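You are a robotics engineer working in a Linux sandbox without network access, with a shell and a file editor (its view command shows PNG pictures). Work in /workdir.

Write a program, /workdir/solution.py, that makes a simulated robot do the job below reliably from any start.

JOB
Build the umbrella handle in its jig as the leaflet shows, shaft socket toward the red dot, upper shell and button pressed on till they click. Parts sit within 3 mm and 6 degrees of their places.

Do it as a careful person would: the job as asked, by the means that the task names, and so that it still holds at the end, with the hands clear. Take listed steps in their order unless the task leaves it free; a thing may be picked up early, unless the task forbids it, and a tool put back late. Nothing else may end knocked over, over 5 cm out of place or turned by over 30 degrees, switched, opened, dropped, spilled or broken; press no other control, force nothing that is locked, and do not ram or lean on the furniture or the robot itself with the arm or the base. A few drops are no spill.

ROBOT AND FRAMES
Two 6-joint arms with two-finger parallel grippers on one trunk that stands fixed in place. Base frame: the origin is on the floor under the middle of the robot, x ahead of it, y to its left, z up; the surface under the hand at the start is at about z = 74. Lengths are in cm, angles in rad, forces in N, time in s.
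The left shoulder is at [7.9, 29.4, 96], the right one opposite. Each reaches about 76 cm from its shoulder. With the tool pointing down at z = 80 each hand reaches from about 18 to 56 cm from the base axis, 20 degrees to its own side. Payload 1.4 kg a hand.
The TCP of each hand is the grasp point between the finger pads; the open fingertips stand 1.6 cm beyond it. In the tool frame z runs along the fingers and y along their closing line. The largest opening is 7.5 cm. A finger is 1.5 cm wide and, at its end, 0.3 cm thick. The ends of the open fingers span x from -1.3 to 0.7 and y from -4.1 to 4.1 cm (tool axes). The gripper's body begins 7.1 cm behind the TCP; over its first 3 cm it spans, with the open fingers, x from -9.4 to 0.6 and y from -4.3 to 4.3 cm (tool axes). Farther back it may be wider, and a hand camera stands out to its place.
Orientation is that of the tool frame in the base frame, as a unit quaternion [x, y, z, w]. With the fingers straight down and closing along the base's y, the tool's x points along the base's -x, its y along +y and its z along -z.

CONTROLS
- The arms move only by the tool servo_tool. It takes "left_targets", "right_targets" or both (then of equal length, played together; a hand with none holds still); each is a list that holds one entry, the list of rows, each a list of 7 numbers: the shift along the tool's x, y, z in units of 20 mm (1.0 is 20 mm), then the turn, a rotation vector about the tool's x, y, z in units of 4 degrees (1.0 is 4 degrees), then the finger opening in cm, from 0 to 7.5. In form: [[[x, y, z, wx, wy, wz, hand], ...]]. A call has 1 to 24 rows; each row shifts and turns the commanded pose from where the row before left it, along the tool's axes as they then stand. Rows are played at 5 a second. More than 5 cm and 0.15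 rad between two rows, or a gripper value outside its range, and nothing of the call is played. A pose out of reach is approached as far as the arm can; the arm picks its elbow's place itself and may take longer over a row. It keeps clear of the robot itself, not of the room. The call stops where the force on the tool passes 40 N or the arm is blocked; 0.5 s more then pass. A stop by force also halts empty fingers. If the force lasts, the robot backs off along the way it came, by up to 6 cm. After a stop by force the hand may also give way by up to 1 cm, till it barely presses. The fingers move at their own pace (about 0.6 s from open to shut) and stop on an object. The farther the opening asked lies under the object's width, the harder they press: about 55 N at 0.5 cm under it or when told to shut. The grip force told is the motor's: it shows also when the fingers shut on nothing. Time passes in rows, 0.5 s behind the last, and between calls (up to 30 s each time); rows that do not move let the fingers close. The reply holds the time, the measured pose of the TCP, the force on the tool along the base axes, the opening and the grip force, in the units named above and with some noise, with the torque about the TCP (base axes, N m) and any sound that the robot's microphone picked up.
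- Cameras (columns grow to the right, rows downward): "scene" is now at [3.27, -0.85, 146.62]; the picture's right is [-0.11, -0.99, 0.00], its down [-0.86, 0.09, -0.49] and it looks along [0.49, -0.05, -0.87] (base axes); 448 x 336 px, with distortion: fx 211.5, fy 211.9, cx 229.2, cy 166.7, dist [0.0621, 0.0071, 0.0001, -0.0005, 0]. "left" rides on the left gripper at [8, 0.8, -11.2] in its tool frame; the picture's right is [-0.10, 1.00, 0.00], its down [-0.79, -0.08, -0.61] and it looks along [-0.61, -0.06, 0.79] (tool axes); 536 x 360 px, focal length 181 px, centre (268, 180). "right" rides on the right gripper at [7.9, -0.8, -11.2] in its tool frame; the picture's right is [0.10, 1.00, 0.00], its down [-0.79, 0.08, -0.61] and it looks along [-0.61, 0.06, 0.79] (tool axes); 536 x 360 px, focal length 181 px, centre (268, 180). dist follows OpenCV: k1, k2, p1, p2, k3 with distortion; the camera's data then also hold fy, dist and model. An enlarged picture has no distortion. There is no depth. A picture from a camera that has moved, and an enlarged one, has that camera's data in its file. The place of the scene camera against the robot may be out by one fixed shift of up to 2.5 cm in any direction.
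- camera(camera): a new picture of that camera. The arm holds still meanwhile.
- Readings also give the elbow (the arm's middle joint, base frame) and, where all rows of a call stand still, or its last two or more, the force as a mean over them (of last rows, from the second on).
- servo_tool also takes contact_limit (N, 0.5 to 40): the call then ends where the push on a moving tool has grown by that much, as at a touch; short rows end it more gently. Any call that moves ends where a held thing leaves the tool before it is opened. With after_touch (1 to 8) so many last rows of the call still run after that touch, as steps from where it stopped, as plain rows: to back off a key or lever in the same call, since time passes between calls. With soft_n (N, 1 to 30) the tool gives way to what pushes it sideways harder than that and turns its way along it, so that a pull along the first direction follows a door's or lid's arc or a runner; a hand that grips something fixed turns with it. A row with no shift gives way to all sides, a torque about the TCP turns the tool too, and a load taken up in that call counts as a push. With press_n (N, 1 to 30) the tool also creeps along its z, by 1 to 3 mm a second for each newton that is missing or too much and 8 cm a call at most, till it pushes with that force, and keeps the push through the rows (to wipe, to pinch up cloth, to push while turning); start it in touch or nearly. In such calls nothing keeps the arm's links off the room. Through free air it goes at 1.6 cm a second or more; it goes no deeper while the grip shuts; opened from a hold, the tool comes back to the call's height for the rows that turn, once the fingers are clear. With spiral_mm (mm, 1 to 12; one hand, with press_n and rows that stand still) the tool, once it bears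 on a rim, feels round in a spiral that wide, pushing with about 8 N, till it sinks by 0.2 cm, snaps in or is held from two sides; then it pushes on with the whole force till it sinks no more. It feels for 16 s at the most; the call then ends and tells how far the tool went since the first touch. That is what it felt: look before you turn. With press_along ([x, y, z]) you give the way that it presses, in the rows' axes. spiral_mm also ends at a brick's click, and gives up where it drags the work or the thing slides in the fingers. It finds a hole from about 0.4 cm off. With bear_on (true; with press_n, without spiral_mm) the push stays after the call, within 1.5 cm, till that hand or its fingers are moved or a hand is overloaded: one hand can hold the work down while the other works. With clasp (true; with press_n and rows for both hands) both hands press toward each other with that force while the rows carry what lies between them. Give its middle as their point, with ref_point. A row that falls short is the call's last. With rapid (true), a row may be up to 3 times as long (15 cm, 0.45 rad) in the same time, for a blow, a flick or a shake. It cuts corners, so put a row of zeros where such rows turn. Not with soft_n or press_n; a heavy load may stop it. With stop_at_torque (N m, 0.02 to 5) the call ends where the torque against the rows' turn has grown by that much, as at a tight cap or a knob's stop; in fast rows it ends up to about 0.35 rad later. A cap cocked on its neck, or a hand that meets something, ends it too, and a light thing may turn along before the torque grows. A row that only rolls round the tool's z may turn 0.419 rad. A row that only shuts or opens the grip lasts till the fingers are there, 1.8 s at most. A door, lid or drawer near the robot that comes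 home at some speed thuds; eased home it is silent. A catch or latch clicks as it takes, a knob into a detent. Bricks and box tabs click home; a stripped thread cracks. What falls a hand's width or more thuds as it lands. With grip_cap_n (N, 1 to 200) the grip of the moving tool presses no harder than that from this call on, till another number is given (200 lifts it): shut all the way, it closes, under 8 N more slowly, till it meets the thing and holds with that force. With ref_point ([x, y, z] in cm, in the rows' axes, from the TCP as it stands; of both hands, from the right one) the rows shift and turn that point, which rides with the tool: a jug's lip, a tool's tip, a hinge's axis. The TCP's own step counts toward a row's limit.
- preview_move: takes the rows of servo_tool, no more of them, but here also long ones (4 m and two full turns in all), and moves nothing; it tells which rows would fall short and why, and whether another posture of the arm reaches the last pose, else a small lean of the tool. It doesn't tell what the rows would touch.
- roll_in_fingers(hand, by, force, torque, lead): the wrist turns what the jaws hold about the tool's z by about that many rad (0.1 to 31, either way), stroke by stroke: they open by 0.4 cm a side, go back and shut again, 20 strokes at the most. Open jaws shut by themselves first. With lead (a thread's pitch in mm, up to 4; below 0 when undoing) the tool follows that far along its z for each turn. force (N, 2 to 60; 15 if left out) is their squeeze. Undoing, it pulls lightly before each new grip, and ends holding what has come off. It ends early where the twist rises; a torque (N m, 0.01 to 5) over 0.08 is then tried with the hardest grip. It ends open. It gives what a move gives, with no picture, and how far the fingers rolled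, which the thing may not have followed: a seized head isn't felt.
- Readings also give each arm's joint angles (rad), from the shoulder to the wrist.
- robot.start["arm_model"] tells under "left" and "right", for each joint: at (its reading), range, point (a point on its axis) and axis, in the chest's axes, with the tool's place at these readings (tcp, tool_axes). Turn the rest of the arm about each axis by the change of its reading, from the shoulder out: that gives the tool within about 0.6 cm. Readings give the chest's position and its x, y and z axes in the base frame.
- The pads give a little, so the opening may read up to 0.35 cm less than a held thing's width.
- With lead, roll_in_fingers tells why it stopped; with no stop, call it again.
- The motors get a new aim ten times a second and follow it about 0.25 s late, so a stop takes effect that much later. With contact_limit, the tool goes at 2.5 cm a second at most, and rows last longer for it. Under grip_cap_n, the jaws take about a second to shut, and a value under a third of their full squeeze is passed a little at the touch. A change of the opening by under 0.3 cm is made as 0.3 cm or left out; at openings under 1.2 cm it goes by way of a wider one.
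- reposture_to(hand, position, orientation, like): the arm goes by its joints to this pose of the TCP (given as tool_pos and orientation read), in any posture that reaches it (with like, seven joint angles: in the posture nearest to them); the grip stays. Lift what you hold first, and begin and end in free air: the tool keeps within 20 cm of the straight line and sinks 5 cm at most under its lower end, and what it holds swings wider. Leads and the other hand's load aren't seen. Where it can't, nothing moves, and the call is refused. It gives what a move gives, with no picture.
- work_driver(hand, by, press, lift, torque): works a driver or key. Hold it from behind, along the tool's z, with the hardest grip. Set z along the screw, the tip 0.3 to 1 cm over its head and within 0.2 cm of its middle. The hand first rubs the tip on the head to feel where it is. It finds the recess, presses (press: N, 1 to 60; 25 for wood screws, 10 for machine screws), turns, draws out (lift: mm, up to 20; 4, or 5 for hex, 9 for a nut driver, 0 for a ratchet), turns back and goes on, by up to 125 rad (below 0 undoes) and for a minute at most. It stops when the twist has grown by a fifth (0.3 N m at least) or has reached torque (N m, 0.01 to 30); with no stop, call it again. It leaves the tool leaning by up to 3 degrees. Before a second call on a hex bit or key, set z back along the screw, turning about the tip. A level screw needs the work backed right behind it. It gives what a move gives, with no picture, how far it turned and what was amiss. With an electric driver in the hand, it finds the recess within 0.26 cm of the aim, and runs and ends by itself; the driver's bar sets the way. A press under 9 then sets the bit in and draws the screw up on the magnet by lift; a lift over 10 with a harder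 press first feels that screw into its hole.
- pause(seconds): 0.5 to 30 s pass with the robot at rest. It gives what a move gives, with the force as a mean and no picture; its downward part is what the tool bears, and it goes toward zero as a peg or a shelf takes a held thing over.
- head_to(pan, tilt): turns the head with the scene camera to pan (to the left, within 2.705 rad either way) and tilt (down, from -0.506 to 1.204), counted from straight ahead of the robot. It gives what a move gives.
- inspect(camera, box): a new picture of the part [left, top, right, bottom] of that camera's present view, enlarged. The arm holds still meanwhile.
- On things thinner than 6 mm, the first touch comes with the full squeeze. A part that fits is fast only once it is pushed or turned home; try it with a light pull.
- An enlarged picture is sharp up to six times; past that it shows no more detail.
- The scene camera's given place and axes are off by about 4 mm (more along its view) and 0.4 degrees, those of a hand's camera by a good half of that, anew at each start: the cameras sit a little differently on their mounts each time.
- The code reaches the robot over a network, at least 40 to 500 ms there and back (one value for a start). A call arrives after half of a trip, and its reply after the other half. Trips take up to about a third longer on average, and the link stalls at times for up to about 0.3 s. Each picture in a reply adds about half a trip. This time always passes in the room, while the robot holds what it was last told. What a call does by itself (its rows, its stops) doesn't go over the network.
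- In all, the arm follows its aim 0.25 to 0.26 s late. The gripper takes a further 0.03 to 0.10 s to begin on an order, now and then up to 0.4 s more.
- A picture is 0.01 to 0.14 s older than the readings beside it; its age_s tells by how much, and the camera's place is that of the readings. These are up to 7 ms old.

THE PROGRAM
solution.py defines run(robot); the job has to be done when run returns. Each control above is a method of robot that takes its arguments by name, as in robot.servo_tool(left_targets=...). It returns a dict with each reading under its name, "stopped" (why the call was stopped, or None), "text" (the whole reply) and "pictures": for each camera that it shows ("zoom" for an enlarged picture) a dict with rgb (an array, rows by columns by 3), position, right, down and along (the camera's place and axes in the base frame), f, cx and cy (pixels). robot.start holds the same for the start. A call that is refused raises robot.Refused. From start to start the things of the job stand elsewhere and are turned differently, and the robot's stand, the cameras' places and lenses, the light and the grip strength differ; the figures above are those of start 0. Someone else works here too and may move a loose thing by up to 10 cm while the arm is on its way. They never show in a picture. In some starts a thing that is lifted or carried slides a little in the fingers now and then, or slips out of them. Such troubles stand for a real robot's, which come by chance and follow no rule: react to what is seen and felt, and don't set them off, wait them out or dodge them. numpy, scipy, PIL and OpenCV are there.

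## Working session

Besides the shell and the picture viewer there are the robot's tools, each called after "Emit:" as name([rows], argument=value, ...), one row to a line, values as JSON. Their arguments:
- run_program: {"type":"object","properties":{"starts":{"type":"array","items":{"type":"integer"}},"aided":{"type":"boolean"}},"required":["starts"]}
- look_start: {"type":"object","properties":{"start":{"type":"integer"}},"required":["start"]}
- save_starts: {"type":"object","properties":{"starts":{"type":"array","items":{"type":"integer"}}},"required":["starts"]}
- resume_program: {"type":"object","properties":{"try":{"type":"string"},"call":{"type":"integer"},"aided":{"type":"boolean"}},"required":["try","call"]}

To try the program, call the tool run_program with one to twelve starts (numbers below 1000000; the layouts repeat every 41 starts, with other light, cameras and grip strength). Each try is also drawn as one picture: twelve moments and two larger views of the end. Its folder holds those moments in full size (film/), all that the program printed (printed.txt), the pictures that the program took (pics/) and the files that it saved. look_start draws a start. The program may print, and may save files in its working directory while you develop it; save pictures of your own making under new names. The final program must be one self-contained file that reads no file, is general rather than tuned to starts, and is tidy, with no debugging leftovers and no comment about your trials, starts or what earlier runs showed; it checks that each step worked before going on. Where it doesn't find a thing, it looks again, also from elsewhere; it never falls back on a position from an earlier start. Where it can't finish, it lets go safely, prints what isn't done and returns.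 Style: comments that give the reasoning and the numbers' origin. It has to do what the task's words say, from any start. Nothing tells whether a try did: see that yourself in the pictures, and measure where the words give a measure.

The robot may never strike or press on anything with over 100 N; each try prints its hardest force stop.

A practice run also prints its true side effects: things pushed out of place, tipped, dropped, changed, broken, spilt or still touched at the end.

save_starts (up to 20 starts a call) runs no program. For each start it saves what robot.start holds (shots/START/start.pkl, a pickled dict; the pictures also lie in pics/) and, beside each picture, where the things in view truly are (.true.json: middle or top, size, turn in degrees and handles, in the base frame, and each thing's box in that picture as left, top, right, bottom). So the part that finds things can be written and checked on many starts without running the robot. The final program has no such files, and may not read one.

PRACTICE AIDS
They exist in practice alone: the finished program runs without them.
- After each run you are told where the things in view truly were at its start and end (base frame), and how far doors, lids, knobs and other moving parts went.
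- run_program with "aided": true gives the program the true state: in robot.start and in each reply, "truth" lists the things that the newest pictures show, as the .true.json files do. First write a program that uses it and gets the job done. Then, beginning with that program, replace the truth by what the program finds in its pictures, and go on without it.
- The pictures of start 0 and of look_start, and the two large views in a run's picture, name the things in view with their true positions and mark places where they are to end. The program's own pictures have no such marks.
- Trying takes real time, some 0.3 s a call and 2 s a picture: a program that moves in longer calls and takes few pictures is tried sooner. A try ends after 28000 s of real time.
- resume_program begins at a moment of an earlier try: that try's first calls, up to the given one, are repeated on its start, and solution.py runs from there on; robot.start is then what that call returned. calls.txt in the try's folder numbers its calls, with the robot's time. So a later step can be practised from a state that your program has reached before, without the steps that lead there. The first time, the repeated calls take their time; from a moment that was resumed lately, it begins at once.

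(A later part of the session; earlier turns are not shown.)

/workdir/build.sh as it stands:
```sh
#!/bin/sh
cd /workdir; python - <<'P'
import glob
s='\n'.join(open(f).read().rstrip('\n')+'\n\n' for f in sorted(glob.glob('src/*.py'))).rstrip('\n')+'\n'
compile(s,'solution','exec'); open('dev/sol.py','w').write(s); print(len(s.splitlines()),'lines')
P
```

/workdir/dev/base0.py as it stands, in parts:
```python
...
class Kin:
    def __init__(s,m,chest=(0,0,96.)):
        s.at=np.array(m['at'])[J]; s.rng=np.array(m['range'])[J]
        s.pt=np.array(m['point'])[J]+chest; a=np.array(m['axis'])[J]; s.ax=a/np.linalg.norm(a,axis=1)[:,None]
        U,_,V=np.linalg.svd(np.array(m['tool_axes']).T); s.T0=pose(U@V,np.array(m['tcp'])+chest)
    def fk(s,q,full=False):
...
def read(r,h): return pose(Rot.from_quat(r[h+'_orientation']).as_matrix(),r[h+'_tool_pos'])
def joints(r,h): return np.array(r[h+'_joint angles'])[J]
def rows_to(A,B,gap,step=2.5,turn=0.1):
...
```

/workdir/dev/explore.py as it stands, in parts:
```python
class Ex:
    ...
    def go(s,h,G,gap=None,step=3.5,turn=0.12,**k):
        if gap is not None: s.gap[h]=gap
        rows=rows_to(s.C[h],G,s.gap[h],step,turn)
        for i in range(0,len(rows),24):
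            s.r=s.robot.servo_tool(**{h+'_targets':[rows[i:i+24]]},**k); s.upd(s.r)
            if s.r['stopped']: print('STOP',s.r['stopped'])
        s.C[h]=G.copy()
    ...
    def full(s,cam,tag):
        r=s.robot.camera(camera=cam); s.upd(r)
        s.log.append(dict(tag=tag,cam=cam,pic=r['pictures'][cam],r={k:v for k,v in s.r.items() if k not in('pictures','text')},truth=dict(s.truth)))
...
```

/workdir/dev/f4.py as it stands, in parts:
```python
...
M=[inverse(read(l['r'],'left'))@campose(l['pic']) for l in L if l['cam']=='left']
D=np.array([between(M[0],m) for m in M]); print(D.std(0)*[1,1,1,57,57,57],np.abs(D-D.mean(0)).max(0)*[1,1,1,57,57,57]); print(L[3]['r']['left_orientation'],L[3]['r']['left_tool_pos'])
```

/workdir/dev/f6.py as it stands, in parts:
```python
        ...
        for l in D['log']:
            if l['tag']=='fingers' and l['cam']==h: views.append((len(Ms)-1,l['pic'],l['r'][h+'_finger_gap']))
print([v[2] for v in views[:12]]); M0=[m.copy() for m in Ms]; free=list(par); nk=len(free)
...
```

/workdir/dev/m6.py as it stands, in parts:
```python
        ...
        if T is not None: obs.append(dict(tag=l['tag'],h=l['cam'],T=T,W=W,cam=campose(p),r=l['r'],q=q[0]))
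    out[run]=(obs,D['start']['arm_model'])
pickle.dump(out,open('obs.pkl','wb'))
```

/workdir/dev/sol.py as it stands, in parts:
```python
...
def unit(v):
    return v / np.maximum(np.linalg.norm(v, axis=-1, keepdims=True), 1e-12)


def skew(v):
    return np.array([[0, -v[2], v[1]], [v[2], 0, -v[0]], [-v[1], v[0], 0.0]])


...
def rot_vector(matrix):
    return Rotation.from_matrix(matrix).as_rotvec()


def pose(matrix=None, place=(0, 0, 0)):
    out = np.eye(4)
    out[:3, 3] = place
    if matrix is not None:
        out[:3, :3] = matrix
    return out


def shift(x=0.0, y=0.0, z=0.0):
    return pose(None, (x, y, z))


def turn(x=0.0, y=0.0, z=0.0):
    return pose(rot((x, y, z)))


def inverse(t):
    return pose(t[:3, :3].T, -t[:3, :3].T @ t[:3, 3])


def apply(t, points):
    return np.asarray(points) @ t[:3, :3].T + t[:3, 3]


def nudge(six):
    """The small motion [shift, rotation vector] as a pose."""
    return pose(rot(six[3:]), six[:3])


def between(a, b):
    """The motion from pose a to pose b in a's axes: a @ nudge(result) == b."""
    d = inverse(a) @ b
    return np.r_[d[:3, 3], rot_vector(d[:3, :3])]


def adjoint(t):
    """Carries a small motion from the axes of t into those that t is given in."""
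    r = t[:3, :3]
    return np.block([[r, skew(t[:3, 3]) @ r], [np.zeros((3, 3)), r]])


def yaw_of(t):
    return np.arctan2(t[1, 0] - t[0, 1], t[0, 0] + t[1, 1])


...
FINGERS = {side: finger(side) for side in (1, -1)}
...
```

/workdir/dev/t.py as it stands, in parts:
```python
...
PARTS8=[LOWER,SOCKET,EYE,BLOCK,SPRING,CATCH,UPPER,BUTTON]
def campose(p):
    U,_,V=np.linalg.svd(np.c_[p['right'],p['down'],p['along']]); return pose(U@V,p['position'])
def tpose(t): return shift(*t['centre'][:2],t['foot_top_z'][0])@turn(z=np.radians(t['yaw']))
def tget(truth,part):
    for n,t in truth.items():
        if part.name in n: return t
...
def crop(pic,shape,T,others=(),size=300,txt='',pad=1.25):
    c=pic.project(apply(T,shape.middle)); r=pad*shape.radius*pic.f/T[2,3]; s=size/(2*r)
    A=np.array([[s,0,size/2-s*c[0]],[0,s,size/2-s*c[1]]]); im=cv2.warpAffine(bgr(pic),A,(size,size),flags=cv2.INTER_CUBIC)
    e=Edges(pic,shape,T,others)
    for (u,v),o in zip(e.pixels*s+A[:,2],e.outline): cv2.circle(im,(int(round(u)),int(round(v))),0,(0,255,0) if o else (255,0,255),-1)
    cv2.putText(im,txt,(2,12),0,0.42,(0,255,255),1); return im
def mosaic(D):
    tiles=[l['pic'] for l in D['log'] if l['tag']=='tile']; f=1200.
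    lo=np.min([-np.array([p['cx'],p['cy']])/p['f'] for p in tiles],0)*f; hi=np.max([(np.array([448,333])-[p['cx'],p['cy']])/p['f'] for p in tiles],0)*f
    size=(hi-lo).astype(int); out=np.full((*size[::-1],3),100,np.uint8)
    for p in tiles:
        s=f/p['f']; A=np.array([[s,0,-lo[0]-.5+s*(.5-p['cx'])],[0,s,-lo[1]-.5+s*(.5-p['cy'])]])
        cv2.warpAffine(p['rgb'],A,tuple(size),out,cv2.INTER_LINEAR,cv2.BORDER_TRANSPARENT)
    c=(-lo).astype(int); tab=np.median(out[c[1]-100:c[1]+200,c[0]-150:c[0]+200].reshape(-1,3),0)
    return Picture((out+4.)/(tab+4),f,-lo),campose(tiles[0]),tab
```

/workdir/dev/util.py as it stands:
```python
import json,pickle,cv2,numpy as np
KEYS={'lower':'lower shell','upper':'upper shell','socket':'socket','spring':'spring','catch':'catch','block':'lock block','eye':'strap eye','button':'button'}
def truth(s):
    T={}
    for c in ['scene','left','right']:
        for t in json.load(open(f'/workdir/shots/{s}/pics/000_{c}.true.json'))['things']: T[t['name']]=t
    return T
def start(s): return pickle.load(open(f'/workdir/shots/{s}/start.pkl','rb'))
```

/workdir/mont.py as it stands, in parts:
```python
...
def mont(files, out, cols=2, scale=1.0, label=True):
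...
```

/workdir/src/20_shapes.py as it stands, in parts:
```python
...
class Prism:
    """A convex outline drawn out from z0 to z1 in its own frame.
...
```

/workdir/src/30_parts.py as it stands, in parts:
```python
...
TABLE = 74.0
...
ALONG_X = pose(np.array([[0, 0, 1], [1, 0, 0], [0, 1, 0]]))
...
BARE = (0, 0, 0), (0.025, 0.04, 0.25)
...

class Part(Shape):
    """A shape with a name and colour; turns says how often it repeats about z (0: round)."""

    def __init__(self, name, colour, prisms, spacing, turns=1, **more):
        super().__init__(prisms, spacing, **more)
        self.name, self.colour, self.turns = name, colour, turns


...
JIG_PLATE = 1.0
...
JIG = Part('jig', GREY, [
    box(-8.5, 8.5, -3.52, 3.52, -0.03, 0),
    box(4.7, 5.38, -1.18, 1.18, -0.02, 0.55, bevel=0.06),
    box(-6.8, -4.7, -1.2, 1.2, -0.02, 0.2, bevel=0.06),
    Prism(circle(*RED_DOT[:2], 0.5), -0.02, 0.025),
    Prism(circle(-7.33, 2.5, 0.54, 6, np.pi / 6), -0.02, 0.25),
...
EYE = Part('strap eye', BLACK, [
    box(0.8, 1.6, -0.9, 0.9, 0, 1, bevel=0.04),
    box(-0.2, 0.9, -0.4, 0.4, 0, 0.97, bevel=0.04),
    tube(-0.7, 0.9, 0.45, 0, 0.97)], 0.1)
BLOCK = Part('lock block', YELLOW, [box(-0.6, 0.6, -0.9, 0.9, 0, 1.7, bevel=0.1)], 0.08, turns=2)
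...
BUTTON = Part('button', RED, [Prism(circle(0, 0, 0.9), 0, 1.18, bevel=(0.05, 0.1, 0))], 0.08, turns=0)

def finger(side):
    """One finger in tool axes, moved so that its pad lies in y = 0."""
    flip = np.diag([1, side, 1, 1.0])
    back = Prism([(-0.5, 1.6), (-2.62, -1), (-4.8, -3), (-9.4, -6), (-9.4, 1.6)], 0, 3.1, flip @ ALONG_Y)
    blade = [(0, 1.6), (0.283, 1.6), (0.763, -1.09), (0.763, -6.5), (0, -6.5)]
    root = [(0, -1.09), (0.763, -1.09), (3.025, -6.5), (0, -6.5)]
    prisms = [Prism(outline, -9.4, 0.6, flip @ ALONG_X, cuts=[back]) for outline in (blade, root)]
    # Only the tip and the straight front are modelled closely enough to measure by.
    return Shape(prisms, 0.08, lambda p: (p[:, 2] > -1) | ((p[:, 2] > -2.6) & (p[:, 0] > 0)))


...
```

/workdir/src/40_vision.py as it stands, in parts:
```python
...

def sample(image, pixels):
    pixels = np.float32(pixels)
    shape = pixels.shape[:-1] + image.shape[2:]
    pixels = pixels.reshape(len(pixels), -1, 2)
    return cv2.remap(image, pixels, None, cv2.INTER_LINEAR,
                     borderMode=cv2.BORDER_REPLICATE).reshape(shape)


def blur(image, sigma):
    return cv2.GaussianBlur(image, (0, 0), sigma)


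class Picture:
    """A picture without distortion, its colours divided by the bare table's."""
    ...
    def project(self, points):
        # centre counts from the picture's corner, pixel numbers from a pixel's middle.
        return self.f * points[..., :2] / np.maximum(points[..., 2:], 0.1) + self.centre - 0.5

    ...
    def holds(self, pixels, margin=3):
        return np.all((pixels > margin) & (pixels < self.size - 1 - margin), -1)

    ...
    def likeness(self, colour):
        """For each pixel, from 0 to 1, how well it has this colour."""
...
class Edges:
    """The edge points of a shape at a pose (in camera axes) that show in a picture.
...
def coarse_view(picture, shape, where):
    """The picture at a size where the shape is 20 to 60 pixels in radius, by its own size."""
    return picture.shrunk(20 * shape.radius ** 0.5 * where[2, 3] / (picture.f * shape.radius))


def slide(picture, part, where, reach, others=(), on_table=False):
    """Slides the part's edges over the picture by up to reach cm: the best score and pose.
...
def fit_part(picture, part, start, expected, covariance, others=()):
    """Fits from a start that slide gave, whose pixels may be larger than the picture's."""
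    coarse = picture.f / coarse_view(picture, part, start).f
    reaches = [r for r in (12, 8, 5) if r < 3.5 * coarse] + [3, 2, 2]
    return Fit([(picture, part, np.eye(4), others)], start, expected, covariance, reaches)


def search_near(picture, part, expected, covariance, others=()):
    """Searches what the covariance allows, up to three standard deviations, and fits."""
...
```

View /workdir/tmp/a.png

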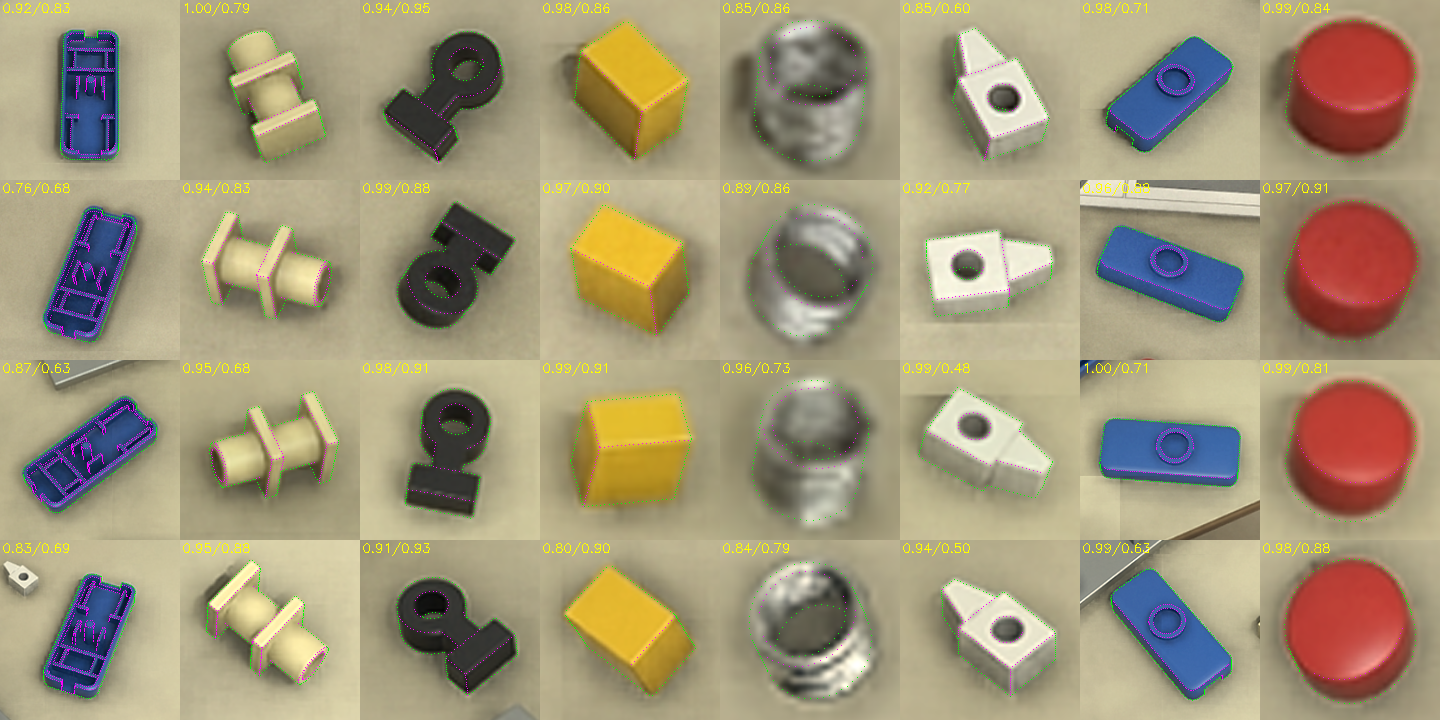

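```bash
cd /workdir; python - <<'E'
s=open('src/30_parts.py').read()
a=s.index("BARE = "); b=s.index("class Part")
s=s[:a]+'''BARE = (0, 0, 0), (0.02, 0.035, 0.25)
GREY = (-0.06, 0.2, -0.35), (0.04, 0.06, 0.3)
BLUE = (-0.5, 0.7, -0.8), (0.22, 0.2, 0.6)
CREAM = (0.015, -0.12, -0.15), (0.03, 0.05, 0.4)
BLACK = (-0.03, 0.08, -1.3), (0.08, 0.15, 0.3)
YELLOW = (0.16, -0.95, -0.3), (0.08, 0.35, 0.4)
STEEL = (-0.035, 0.13, -0.3), (0.03, 0.055, 0.45)
WHITE = (-0.03, 0.12, 0.1), (0.03, 0.045, 0.3)
RED = (0.9, 0.0, -0.65), (0.3, 0.12, 0.4)


'''+s[b:]
open('src/30_parts.py','w').write(s)
E
cat >> src/40_vision.py <<'E'

def commonest_colour(rgb):
    """The colour round which most of these pixels cluster."""
    logs = np.log(np.reshape(rgb, (-1, 3)) + DARK)
    logs = np.c_[logs[:, 0] - logs[:, 1], logs[:, 2] - logs[:, 1], logs[:, 1]]
    middle = np.median(logs, 0)
    for width in np.repeat([0.08, 0.04, 0.025], 4):
        weights = np.exp(-0.5 * np.sum(((logs - middle) / (width, width, 0.25)) ** 2, 1))
        middle = np.average(logs, 0, weights + 1e-12)
    return np.exp(middle[2] + np.array([middle[0], 0, middle[1]]))


def stitch(tiles):
    """Joins enlargements from one camera place into one picture: rgb, f and centre."""
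    f = max(tile['f'] for tile in tiles)
    corners = [f * (np.array(corner) - (tile['cx'], tile['cy'])) / tile['f']
               for tile in tiles for corner in ((0, 0), tile['rgb'].shape[1::-1])]
    centre, size = -np.min(corners, 0), np.ptp(corners, axis=0).astype(int)
    total = np.full((*size[::-1], 4), 1e-6, np.float32)
    for tile in tiles:
        # Exposure differs from tile to tile, so they fade into each other.
        weight = np.outer(*(np.bartlett(n + 2)[1:-1] for n in tile['rgb'].shape[:2]))[..., None]
        scale = f / tile['f']
        offset = centre - 0.5 + scale * (0.5 - np.array([tile['cx'], tile['cy']]))
        total += cv2.warpAffine(np.float32(np.dstack([tile['rgb'] * weight, weight])),
                                np.c_[scale * np.eye(2), offset], tuple(size))
    return total[..., :3] / total[..., 3:], f, centre


class TableView:
    """A picture laid out on a grid over the table; camera is its pose in the base frame."""

    CELL = 0.2
    GRID = np.dstack(np.meshgrid(np.arange(10, 90, CELL), np.arange(-80, 80, CELL), indexing='ij'))

    def __init__(self, picture, camera):
        self.picture, self.camera = picture, camera
        self.bare = self.layer(BARE, 0)

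    def layer(self, colour, height):
        points = np.dstack([self.GRID, np.full(self.GRID.shape[:2], TABLE + height)])
        pixels = self.picture.project(apply(inverse(self.camera), points))
        return sample(self.picture.likeness(colour), pixels) * self.picture.holds(pixels)

    def blobs(self, part, allowed, count=5):
        """Places where a patch of the part's colour and size has bare table round it."""
        like = self.layer(part.colour, part.high[2] * 0.6)
        size = part.radius / self.CELL
        merit = (blur(like, 0.4 * size) - blur(like, size)) * blur(self.bare, size + 4) * allowed
        places = []
        while len(places) < count and merit.max() > 0.005:
            places.append(self.GRID[np.unravel_index(merit.argmax(), merit.shape)])
            merit[np.linalg.norm(self.GRID - places[-1], axis=2) < 0.7 * part.radius + 0.5] = 0
        return places

    def search(self, part, rests, allowed, others=()):
        """The best match of the part in one of its resting poses: score and pose."""
        back = inverse(self.camera)
        tries = []
        for place, rest in itertools.product(self.blobs(part, allowed), rests):
            small = coarse_view(self.picture, part, back @ shift(*place, TABLE))
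            turns = part.turns if rest[2, 2] > 0.9 else 1
            # Turned in steps that move the rim by about 4 pixels of the coarse view.
            count = int(28 * part.radius ** 0.5 / turns) if turns else 1
            for yaw in np.arange(count) * 2 * np.pi / count / max(turns, 1):
                guess = back @ shift(*place, TABLE) @ turn(z=yaw) @ rest
                tries.append(slide(small, part, guess, 0.4 + 0.3 * part.radius, others, True))
        best = 0.0, None
        for _, where in sorted(tries, key=lambda entry: -entry[0])[:4]:
            # It lies flat, but the camera's distance from it may be out by 3 %.
            sight = np.r_[unit(inverse(where)[:3, 3]), 0, 0, 0] * 0.03 * where[2, 3]
            upright = np.r_[0, 0, 0, (self.camera @ where)[2, :3]] * 0.2
            covariance = (np.diag([0.3, 0.3, 0.3, 0.02, 0.02, 0.02]) ** 2
                          + np.outer(sight, sight) + np.outer(upright, upright))
            fit = fit_part(self.picture, part, where, where, covariance, others)
            small = coarse_view(self.picture, part, where)
            score = slide(small, part, fit.pose, 0.05, others, True)[0] * fit.support
            if score > best[0]:
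                best = score, self.camera @ fit.pose
        return best

E
python - <<'E'
s=open('/workdir/src/40_vision.py').read()
s=s.replace("""

def sample(""","""
# Added to all pixel values, so that the grain in black does not pass for colour.
DARK = 4.0


def sample(""",1)
open('/workdir/src/40_vision.py','w').write(s)
s=open('/workdir/dev/t.py').read()
s=s[:s.index('def mosaic')]+'''def mosaic(D):
    tiles=[l['pic'] for l in D['log'] if l['tag']=='tile']; rgb,f,c=stitch(tiles); i=c.astype(int)
    tab=commonest_colour(rgb[i[1]-120:i[1]+200:4,i[0]-200:i[0]+250:4])
    return Picture((rgb+DARK)/tab,f,c),campose(tiles[0]),tab
'''
open('/workdir/dev/t.py','w').write(s)
E
./build.sh; cd dev; cat > v2.py <<'E'
from t import *
import json
C={p.name:[] for p in PARTS8+[JIG]}; ims=[]
for f in sorted(glob.glob('../runs/0[01][90]_*/log.pkl')):
    D=pickle.load(open(f,'rb')); pic,cam,tab=mosaic(D); truth=D['log'][-1]['truth']; out=[]; t0=time.time(); V=TableView(pic,cam)
    for p in PARTS8+[JIG]:
        rest=[shift(z=JIG_PLATE if p is JIG else 0)]
        sc,T=V.search(p,rest,1.0)
        if T is None: out.append('none'); continue
        s2,_=V.search(p,rest,np.linalg.norm(V.GRID-T[:2,3],axis=2)>p.radius+2)
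        if p is JIG:
            J=T; L=inverse(T)@tpose(truth['leaflet']); ok=f' leaflet {L[:2,3].round(1)} {np.degrees(yaw_of(L)):.0f} jig {T[:3,3].round(1)} {np.degrees(yaw_of(T)):.0f}'
        else:
            d=between(tpose(tget(truth,p)),T); ok='' if np.linalg.norm(d[:2])<4 and (p.turns==0 or abs(np.sin(d[5]*p.turns/2))<0.1) else '!!'
        out.append(f'{sc:.2f}/{s2:.2f}{ok}')
        e=Edges(pic,p,inverse(cam)@T); s=sample(pic.smooth,(e.pixels-3*e.normals)[e.outline]); C[p.name].append(np.c_[np.log(s[:,0]/s[:,1]),np.log(s[:,2]/s[:,1]),np.log(s.mean(1))])
    print(f[17:-8],*out,round(time.time()-t0,1)); ims.append(np.uint8(np.dstack([V.bare*255]*3))[::-1,::-1])
for k,v in C.items(): a=np.vstack(v); print(k,np.percentile(a,[16,50,84],axis=0).T.round(2).tolist(),np.std([np.median(x,0) for x in v],0))
mont(ims,'/workdir/tmp/a.png',4,0.45)
E
rm -f ../tmp/a.png; python v2.py
```

```text
671 lines
1 1.38/0.60 1.24/0.22 1.40/0.33 1.60/0.55 1.11/0.35 1.08/0.43 1.60/1.24 1.69/1.69 1.29/0.47 leaflet [ 5.6 17.4] 2 jig [50.1  3.9 76. ] -45 21.5
14 1.15/0.75 1.16/0.20 1.42/0.18 1.64/0.66 1.13/0.54 1.38/0.38 1.76/0.92 1.46/0.76 1.42/0.27 leaflet [ 7.1 19.4] 0 jig [48.6  0.9 76. ] -90 22.0
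17 1.26/0.77 1.02/0.19 1.50/0.18 1.68/0.52 1.11/0.72 1.41/0.52 1.83/1.16 1.80/0.75 1.32/0.44 leaflet [ 2.9 18.6] 2 jig [47.2 23.  75.6] -45 21.6
21 1.26/0.57 1.28/0.16 1.33/0.28 1.34/0.50 1.03/0.49 1.17/0.37 1.64/1.23 1.76/0.41 1.39/0.36 leaflet [ 6.7 20.1] 4 jig [44.6 12.2 74.8] -45 21.7
32 1.19/0.64 1.01/0.26 1.52/0.23 1.60/0.54 1.25/0.53 1.08/0.49 1.71/1.12 1.71/0.77 1.28/0.44 leaflet [ 3.8 21.7] -2 jig [51.1 12.1 75.4] -44 20.7
37 1.23/0.57 1.22/0.26 1.47/0.25 1.54/0.47 1.04/0.50 1.30/0.54 1.24/1.17 1.70/0.66 1.28/0.54 leaflet [ 2.8 21.9] -2 jig [57.8 10.2 75.6] -45 23.7
38 1.08/0.63 1.14/0.30 1.35/0.32 1.46/0.47 1.09/0.79 1.34/0.50 1.62/1.07 1.72/0.72 1.25/0.35 leaflet [ 0.4 22.6] -0 jig [ 49.7 -28.3  75.9] -90 24.2
4 1.24/0.62 1.09/0.15 1.44/0.35 1.65/0.59 0.96/0.62 1.28/0.34 1.72/1.17 1.70/0.44 1.31/0.48 leaflet [ 1.2 16.7] -2 jig [52.4 -1.3 76.4] -45 27.3
6 1.43/0.81 1.19/0.24 1.38/0.23 1.46/0.62 1.12/0.49 0.96/0.42 1.85/1.39 1.76/0.72 1.40/0.14 leaflet [ 6.7 22.2] 0 jig [43.4  6.9 75. ] -90 22.0
9 1.22/0.74 0.97/0.23 1.44/0.29 1.70/0.68 1.11/0.56 1.30/0.47 1.56/1.23 1.74/0.40 1.30/0.51 leaflet [ 6.2 22.7] 1 jig [50.2  3.1 76.7] -44 20.0
lower shell [[-0.64, -0.51, -0.23], [0.47, 0.68, 0.75], [-0.91, -0.7, -0.55]] [0.03  0.016 0.094]
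shaft socket [[0.02, 0.03, 0.04], [-0.18, -0.14, -0.11], [-0.55, -0.19, 0.1]] [0.004 0.015 0.127]
strap eye [[-0.05, -0.03, 0.0], [0.01, 0.11, 0.14], [-1.46, -1.25, -1.19]] [0.007 0.011 0.034]
lock block [[0.15, 0.17, 0.19], [-1.19, -0.98, -0.78], [-0.58, -0.29, -0.16]] [0.008 0.066 0.105]
spring [[-0.04, -0.03, -0.02], [0.05, 0.09, 0.13], [-0.64, -0.37, -0.02]] [0.004 0.011 0.048]
catch [[-0.03, -0.03, -0.01], [0.05, 0.09, 0.11], [-0.36, 0.11, 0.27]] [0.004 0.008 0.148]
upper shell [[-0.55, -0.45, -0.33], [0.58, 0.66, 0.7], [-0.8, -0.55, -0.46]] [0.032 0.021 0.079]
button [[0.82, 0.98, 1.05], [-0.03, 0.03, 0.05], [-0.92, -0.64, -0.57]] [0.025 0.015 0.034]
jig [[-0.06, -0.05, -0.04], [0.12, 0.13, 0.14], [-0.32, -0.26, -0.21]] [0.003 0.003 0.04 ]
```

View /workdir/tmp/a.png

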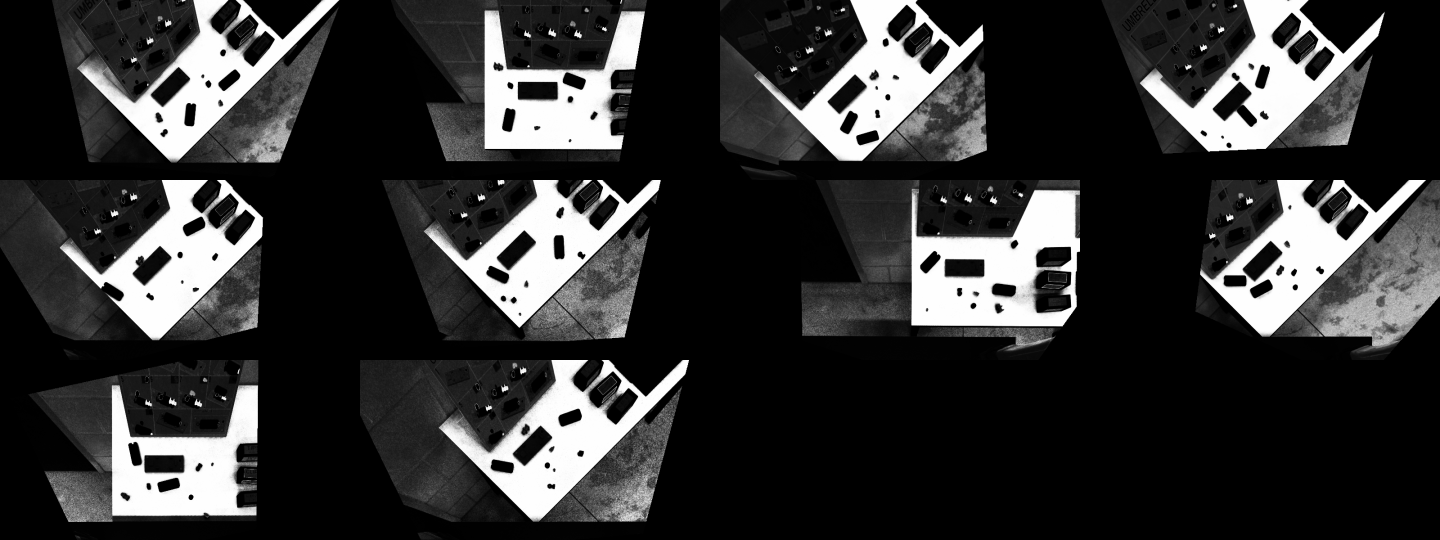

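```bash
cd /workdir; cat > src/50_belief.py <<'E'
# ----------------------------------------------------------------------------
# Belief: one Kalman filter over the arms' errors, the cameras and all things
# ----------------------------------------------------------------------------

class Belief:
    """Holds the joint covariance of its members' errors."""

    def __init__(self):
        self.members, self.covariance = [], np.zeros((0, 0))

    def enrol(self, member, spread):
        old = len(self.covariance)
        self.members.append(member)
        self.covariance = np.pad(self.covariance, (0, len(spread)))
        self.loosen(slice(old, old + len(spread)), spread)
        return slice(old, old + len(spread))

    def loosen(self, slot, spread, keep=1.0):
        """Keeps a share of the errors in a slot, and adds new ones."""
        self.covariance[slot] *= keep
        self.covariance[:, slot] *= keep
        self.covariance[slot, slot] += np.diag(np.square(spread))

    def relate(self, base, frame):
        """The pose of frame in base, and how it changes with all errors."""
        (base_pose, base_slope), (frame_pose, frame_slope) = base.locate(), frame.locate()
        where = inverse(base_pose) @ frame_pose
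        return where, frame_slope - adjoint(inverse(where)) @ base_slope

    def expect(self, base, frame):
        """The pose of frame in base, with its covariance."""
        where, slope = self.relate(base, frame)
        return where, slope @ self.covariance @ slope.T + 1e-7 * np.eye(6)

    def accept(self, base, frame, fit):
        """Takes over a fit that began from expect(base, frame)."""
        prior = self.expect(base, frame)[1]
        gain = self.covariance @ self.relate(base, frame)[1].T @ np.linalg.inv(prior)
        self.covariance -= gain @ (prior - fit.covariance) @ gain.T
        self.covariance = (self.covariance + self.covariance.T) / 2
        # Repeated, because a first correction may be too large to be linear.
        for _ in range(3):
            step = gain @ between(self.relate(base, frame)[0], fit.pose)
            for member in self.members:
                member.correct(step[member.slot])


class Frame:
    """Something that keeps an uncertain pose in a parent frame (None: the robot's base)."""

    def __init__(self, belief, parent=None, local=np.eye(4), spread=np.zeros(6)):
        self.belief, self.parent, self.local = belief, parent, local
        self.slot = belief.enrol(self, spread)

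    def locate(self):
        where, slope = np.eye(4), np.zeros((6, len(self.belief.covariance)))
        if self.parent:
            where, slope = self.parent.locate()
        slope = adjoint(inverse(self.local)) @ slope
        slope[:, self.slot] += np.eye(6)
        return where @ self.local, slope

    @property
    def pose(self):
        return self.parent.pose @ self.local if self.parent else self.local

    def correct(self, step):
        self.local = self.local @ nudge(step)

    def loosen(self, spread):
        self.belief.loosen(self.slot, spread)

    def restart(self, parent, local, spread):
        """Forgets what was known of it."""
        self.parent, self.local = parent, local
        self.belief.loosen(self.slot, spread, keep=0.0)

    def hand_over(self, parent):
        """Moves with a new parent from now on, from where it is."""
        self.local, slope = self.belief.relate(parent, self)
        change = np.eye(slope.shape[1])
        change[self.slot] = slope
        self.parent, self.belief.covariance = parent, change @ self.belief.covariance @ change.T

E
cat > src/60_arms.py <<'E'
# ----------------------------------------------------------------------------
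# Arms
# ----------------------------------------------------------------------------

class Trouble(Exception):
    """A step did not go as planned."""


def nearest_rotation(matrix):
    return Rotation.from_matrix(matrix).as_matrix()


def camera_pose(picture):
    axes = np.c_[picture['right'], picture['down'], picture['along']]
    return pose(nearest_rotation(axes), picture['position'])


def raised(poses, height):
    return shift(z=height) @ poses


class Chain:
    """An arm's six joints after the robot's own model; works on many postures at once."""

    ELBOW, ROLL = 2, 5

    def __init__(self, model, chest):
        self.real = [i for i, axis in enumerate(model['axis']) if any(axis)]
        self.at = np.array(model['at'])[self.real]
        self.low, self.high = np.array(model['range'])[self.real].T
        # The elbow is straight at 0.24 rad; near there the arm loses its hold on distance.
        self.low[self.ELBOW] = 0.45
        self.points = apply(chest, np.array(model['point'])[self.real])
        self.axes = unit(np.array(model['axis'])[self.real]) @ chest[:3, :3].T
        self.home = chest @ pose(nearest_rotation(np.transpose(model['tool_axes'])), model['tcp'])
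        self.foot = self.points[0, :2]

    def forward(self, joints):
        """The tool's poses, and a point on each joint's axis and that axis."""
        moved = np.tile(np.eye(4), (len(joints), 1, 1))
        points, axes = [], []
        for point, axis, angles in zip(self.points, self.axes, (joints - self.at).T):
            points.append(moved[:, :3, :3] @ point + moved[:, :3, 3])
            axes.append(moved[:, :3, :3] @ axis)
            cross, angles = skew(axis), angles[:, None, None]
            step = np.tile(np.eye(4), (len(joints), 1, 1))
            step[:, :3, :3] += np.sin(angles) * cross + (1 - np.cos(angles)) * (cross @ cross)
            step[:, :3, 3] = point - step[:, :3, :3] @ point
            moved = moved @ step
        return moved @ self.home, np.stack(points, 1), np.stack(axes, 1)

    def slopes(self, joints):
        """The tool's poses, and their motion in tool axes for a turn of each joint."""
        tools, points, axes = self.forward(joints)
        shifts = np.cross(axes, tools[:, None, :3, 3] - points)
        motion = np.concatenate([shifts @ tools[:, :3, :3], axes @ tools[:, :3, :3]], 2)
        return tools, motion.transpose(0, 2, 1)

    def solve(self, goals, joints=None):
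        """Joint angles for these tool poses, and whether each is reached."""
        if joints is None:
            # From a middle posture with the tool down, turned and rolled toward the goal.
            away = goals[:, :2, 3] - self.foot
            bearing = np.arctan2(away[:, 1], away[:, 0])
            joints = np.tile([0, 0.5, 1.5, 1.0, np.pi / 2, 0], (len(goals), 1))
            joints[:, 0] = -bearing
            rest = np.linalg.inv(self.forward(joints)[0]) @ goals
            joints[:, self.ROLL] = -np.arctan2(rest[:, 1, 0] - rest[:, 0, 1], rest[:, 0, 0] + rest[:, 1, 1])
        joints = np.clip(np.broadcast_to(joints, (len(goals), 6)), self.low, self.high)
        # A radian counts as 20 cm, about the hand's length.
        scale = np.array([1, 1, 1, 20, 20, 20.0])
        for _ in range(25):
            tools, motion = self.slopes(joints)
            rest = np.linalg.inv(tools) @ goals
            miss = np.c_[rest[:, :3, 3], rot_vector(rest[:, :3, :3])] * scale
            if np.abs(miss).max() < 1e-3:
                break
            across = motion.transpose(0, 2, 1) * scale
            step = np.linalg.solve(across @ across.transpose(0, 2, 1) + 0.1 * np.eye(6),
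                                   across @ miss[..., None])[..., 0]
            step /= np.maximum(1, np.abs(step).max(1, keepdims=True) / 0.4)
            joints = np.clip(joints + step, self.low, self.high)
        return joints, np.abs(miss).max(1) < 0.02

    def strain(self, joints):
        """A cost that grows near the joints' ends and with a straight elbow."""
        spare = np.minimum(joints - self.low, self.high - joints)
        return (np.sum(np.maximum(0, 1 - spare / 0.2) ** 2, 1) * 4
                + np.maximum(0, 1.1 - joints[:, self.ELBOW]) ** 2 * 6)

    def loads(self, joints):
        """Each joint's torque in N m from the weight beyond it, with guessed masses."""
        tools, points, axes = (each[0] for each in self.forward(joints[None]))
        masses = [(points[1:3].mean(0), 1.4), (points[2:4].mean(0), 1.0), (points[4], 0.45),
                  (points[5], 0.4), (apply(tools, (-4, 0, -10)), 0.6)]
        return np.array([sum(axes[i] @ np.cross(place - points[i], (0, 0, -0.098 * mass))
                             for place, mass in masses[max(i - 1, 0):]) for i in range(6)])


class Arm:
    """One arm: where its hand truly is, as a frame of the belief, and how to move it.

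    The joints stand off their readings by a fixed offset, by a give under
    weight and by a rest that changes with the posture.
    """

    OFFSET, GIVE, REST = 0.03, 0.003, 0.004
    OPEN = 7.5

    def __init__(self, robot, belief, side):
        self.robot, self.belief, self.side = robot, belief, side
        start = robot.start
        chest = pose(nearest_rotation(np.transpose(start['chest axes'])), start['chest position'])
        self.chain = Chain(start['arm_model'][side], chest)
        self.errors = np.zeros(18)
        self.slot = belief.enrol(self, np.repeat([self.OFFSET, self.GIVE, self.REST], 6))
        self.joints = np.array(start[side + '_joint angles'])[self.chain.real]
        self.read(start)
        self.aim, self.opening = self.reading, self.OPEN
        self.mount = inverse(self.reading) @ camera_pose(start['pictures'][side])
        self.camera = Camera(self, self.mount, np.repeat([0.25, 0.003], 3), side, start)
        self.calibrated, self.held = False, None

    def read(self, reply):
        matrix = Rotation.from_quat(reply[self.side + '_orientation']).as_matrix()
        self.gap = reply[self.side + '_finger_gap']
        self.follow(pose(matrix, reply[self.side + '_tool_pos']))

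    def follow(self, reading):
        self.reading, before = reading, self.joints
        self.joints = self.chain.solve(reading[None], before)[0][0]
        keep = np.exp(-np.linalg.norm(self.joints - before))
        self.errors[12:] *= keep
        rest = slice(self.slot.start + 12, self.slot.stop)
        self.belief.loosen(rest, np.full(6, self.REST * np.sqrt(1 - keep ** 2)), keep)

    def bend(self, joints):
        """The motion from read to true hand at these joint readings, and its slope."""
        by_error = np.hstack([np.eye(6), np.diag(self.chain.loads(joints)), np.eye(6)])
        tools, motion = self.chain.slopes(np.array([joints, joints + by_error @ self.errors]))
        return tools[1] @ inverse(tools[0]), motion[1] @ by_error

    def locate(self):
        bend, by_error = self.bend(self.joints)
        slope = np.zeros((6, len(self.belief.covariance)))
        slope[:, self.slot] = by_error
        return bend @ self.reading, slope

    @property
    def pose(self):
        return self.bend(self.joints)[0] @ self.reading

    def correct(self, step):
        self.errors += step

    def solve(self, goals, near=None):
        """Joint readings that put the hand truly at these poses, and whether each is reached.

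        The joints' errors are taken as they are now, which is good to a millimetre or two.
        """
        off = np.hstack([np.eye(6), np.diag(self.chain.loads(self.joints)), np.eye(6)]) @ self.errors
        joints, reached = self.chain.solve(goals, None if near is None else near + off)
        joints = joints - off
        return joints, reached & np.all((joints > self.chain.low) & (joints < self.chain.high), 1)

    def as_read(self, goal, near=None):
        """What the readings will say when the hand is truly at goal."""
        joints = self.joints if near is None else near
        for _ in range(2):
            reading = inverse(self.bend(joints)[0]) @ goal
            joints = self.chain.solve(reading[None], joints)[0][0]
        return reading

    def play(self, aims, openings=None, **options):
        """Aims at these poses in turn, one a row; returns the last reply."""
        openings = [self.opening] * len(aims) if openings is None else openings
        for first in range(0, len(aims), 24):
            rows = []
            for aim, self.opening in zip(aims[first:first + 24], openings[first:]):
                step, self.aim = between(self.aim, aim), aim
                rows.append([*map(float, step[:3] / 2), *map(float, np.degrees(step[3:]) / 4),
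                             float(self.opening)])
            reply = self.robot.servo_tool(**{self.side + '_targets': [rows]}, **options)
            self.read(reply)
            if reply['stopped'] or options.get('press_n'):
                # The robot has chosen its own aim, close to where the hand is.
                self.aim = self.reading
            if reply['stopped']:
                raise Trouble(f"the {self.side} arm was stopped: {reply['stopped']}")
        return reply

    def glide(self, aim, pace=0.8, rest=3):
        """Aims along a straight line at up to pace cm a row, then rests; the joints need a second."""
        step = between(self.aim, aim)
        count = int(np.ceil(max(np.linalg.norm(step[:3]), 20 * np.linalg.norm(step[3:]), 1e-3) / pace))
        aims = [self.aim @ nudge(step * (row + 1) / count) for row in range(count)]
        return self.play(aims + [aim] * rest)

    def move(self, goal, **options):
        return self.glide(self.as_read(goal), **options)

    def grip(self, opening, **options):
        """Changes the opening gently, with the hand at rest."""
        steps = np.linspace(min(self.gap, self.OPEN), opening, 2 + int(abs(opening - self.gap) / 1.5))
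        openings = [*steps[1:], opening, opening, opening]
        return self.play([self.aim] * len(openings), openings, **options)

    def fingers(self):
        """Both fingers as (shape, pose in the hand)."""
        return [(shape, shift(y=side * self.gap / 2)) for side, shape in FINGERS.items()]


class Camera(Frame):
    """A camera as a frame of the belief; table is the bare table's colour as it sees it."""

    def __init__(self, arm_or_head, mount, spread, name, start):
        super().__init__(arm_or_head.belief, arm_or_head, mount, spread)
        lens = start['pictures'][name]
        self.name, self.f, self.centre = name, lens['f'], np.array([lens['cx'], lens['cy']])
        self.size = np.array(lens['rgb'].shape[1::-1])
        self.table = commonest_colour(lens['rgb'][::4, ::4])

    def box(self, points, margin):
        """The least box that shows these points with a margin in cm, at most six times enlarged."""
        seen = apply(inverse(self.pose), points)
        if seen[:, 2].min() < 1:
            return None
        pixels = self.f * seen[:, :2] / seen[:, 2:] + self.centre
        middle = (pixels.min(0) + pixels.max(0)) / 2
        span = np.ptp(pixels, axis=0) + 2 * margin * self.f / seen[:, 2].mean()
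        size = self.size * np.clip((span / self.size).max(), 1 / 5.9, 1)
        corner = np.clip(middle - size / 2, 0, self.size - size)
        return [int(value) for value in (*corner, *(corner + size))]

E
./build.sh; cd dev; cat > k1.py <<'E'
from t import *
from util import start
class R: pass
r=R(); r.start=start(3); B=Belief(); A=Arm(r,B,'left'); print(A.joints, r.start['left_joint angles'], A.chain.loads(A.joints), A.mount)
rng=np.random.default_rng(0); q=rng.uniform([-1,0,.6,-.3,.8,-2],[1.3,1.2,2.2,1.4,2.3,2],(2000,6)); G=A.chain.forward(q)[0]; m=(G[:,2,2]<-0.5)&(G[:,2,3]>74); G=G[m]; q=q[m]
t=time.time(); j,ok=A.solve(G); print(len(G),ok.mean(),np.mean(np.abs(j-q).max(1)<0.01),time.time()-t)
t=time.time(); A.as_read(G[0],j[0]); print(time.time()-t); t=time.time(); A.pose; print(time.time()-t)
E
python k1.py
```

```text
991 lines
[0.483 0.171 1.56  1.41  1.573 0.479] [0.483, 0.171, 0.0, 1.56, 1.41, 1.574, 0.48] [0.    6.349 4.961 0.155 0.009 0.   ] [[ -0.097  -0.788  -0.608   7.921]
 [  0.995  -0.077  -0.059   0.871]
 [ -0.001  -0.611   0.792 -11.154]
 [  0.      0.      0.      1.   ]]
1084 1.0 1.0 0.05237412452697754
0.0034410953521728516
0.0012700557708740234
```

```bash
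cd /workdir; python - <<'E'
s=open('src/30_parts.py').read()
s=s.replace("GREY = (-0.06, 0.2, -0.35), (0.04, 0.06, 0.3)","GREY = (-0.05, 0.14, -0.3), (0.035, 0.05, 0.3)")
s=s.replace("STEEL = (-0.035, 0.13, -0.3), (0.03, 0.055, 0.45)","STEEL = (-0.035, 0.12, -0.35), (0.03, 0.05, 0.45)")
s=s.replace('''

def finger(side):''','''
# The leaflet is an A3 sheet on a stand; its frame is the middle of its lower edge.
LEAFLET = Part('leaflet', PAPER, [Prism([(0, 0), (19.3, 0), (13.4, 26.5)], -21, 21, ALONG_X)], 0.5,
               trusted=lambda p: p[:, 1] < 0.51 * p[:, 2] + 0.1)


def finger(side):''')
s=s.replace("RED = (","PAPER = (0.0, 0.1, 0.05), (0.04, 0.06, 0.3)\nRED = (")
open('src/30_parts.py','w').write(s)
E
./build.sh; cd dev; cat > v3.py <<'E'
from t import *
ims=[];S=[]
for f in sorted(glob.glob('../runs/0[01][90]_*/log.pkl')):
    D=pickle.load(open(f,'rb')); pic,cam,tab=mosaic(D); truth=D['log'][-1]['truth']; t0=time.time(); V=TableView(pic,cam)
    sc,J=V.search(JIG,[shift(z=1)],1.0); t1=time.time()
    T0=inverse(cam)@shift(*J[:2,3],J[2,3]-1)@turn(z=yaw_of(J))@shift(4,10,0)
    F=search_near(pic,LEAFLET,T0,np.diag([4,3,.5,.03,.01,.04])**2); W=cam@F.pose; tr=tpose(truth['leaflet'])@shift(y=-9.65)
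    d=np.median([(cam@search_near(pic,p,inverse(cam)@tpose(tget(truth,p)),np.diag([1,1,.01,.003,.003,.05])**2).pose-tpose(tget(truth,p)))[:3,3] for p in (EYE,BLOCK,BUTTON)],0)
    print(f[17:-8],round(F.support,2),round(F.colour,2),between(shift(*d)@tr,W)*[1,1,1,57,57,57],round(t1-t0,1),round(time.time()-t1,1)); ims.append(crop(pic,LEAFLET,F.pose,size=360,pad=1.0))
    e=Edges(pic,LEAFLET,F.pose); s=sample(pic.smooth,(e.pixels-5*e.normals)[e.outline]); S.append(np.c_[np.log(s[:,0]/s[:,1]),np.log(s[:,2]/s[:,1]),np.log(s.mean(1))])
print(np.percentile(np.vstack(S),[16,50,84],axis=0).T)
mont(ims[:4],'/workdir/tmp/a.png',4)
E
rm -f ../tmp/a.png; python v3.py
```

```text
996 lines
1 0.92 0.98 [-0.682 -0.643  2.03  -3.534  0.577  0.273] 4.7 1.6
14 1.0 0.95 [-0.228 -0.729  2.002 -2.703  0.075 -0.023] 4.5 1.1
17 0.81 0.73 [-0.279  0.843  1.199 -0.367  0.13  -0.576] 3.1 1.7
21 1.0 0.96 [-0.721 -0.684  1.714 -3.123 -0.048 -0.326] 3.0 1.5
32 0.99 0.94 [-0.816 -0.792  1.717 -3.23  -0.018 -0.379] 3.0 1.5
37 0.93 0.88 [ 0.274  0.25   0.336 -2.906 -0.061 -0.972] 3.8 1.9
38 0.96 0.93 [-0.77  -0.029  0.801 -3.03  -0.183 -0.701] 2.7 1.1
4 1.0 0.98 [-1.586 -1.166  3.114 -2.807 -0.308 -0.034] 2.9 1.2
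6 1.0 0.94 [-0.126 -0.236  1.013 -2.889 -0.025 -0.114] 3.0 1.3
9 0.98 0.96 [-0.988 -0.793  2.645 -3.414  0.061  0.587] 3.8 2.0
[[-0.037 -0.024 -0.019]
 [ 0.092  0.099  0.109]
 [ 0.161  0.262  0.298]]
```

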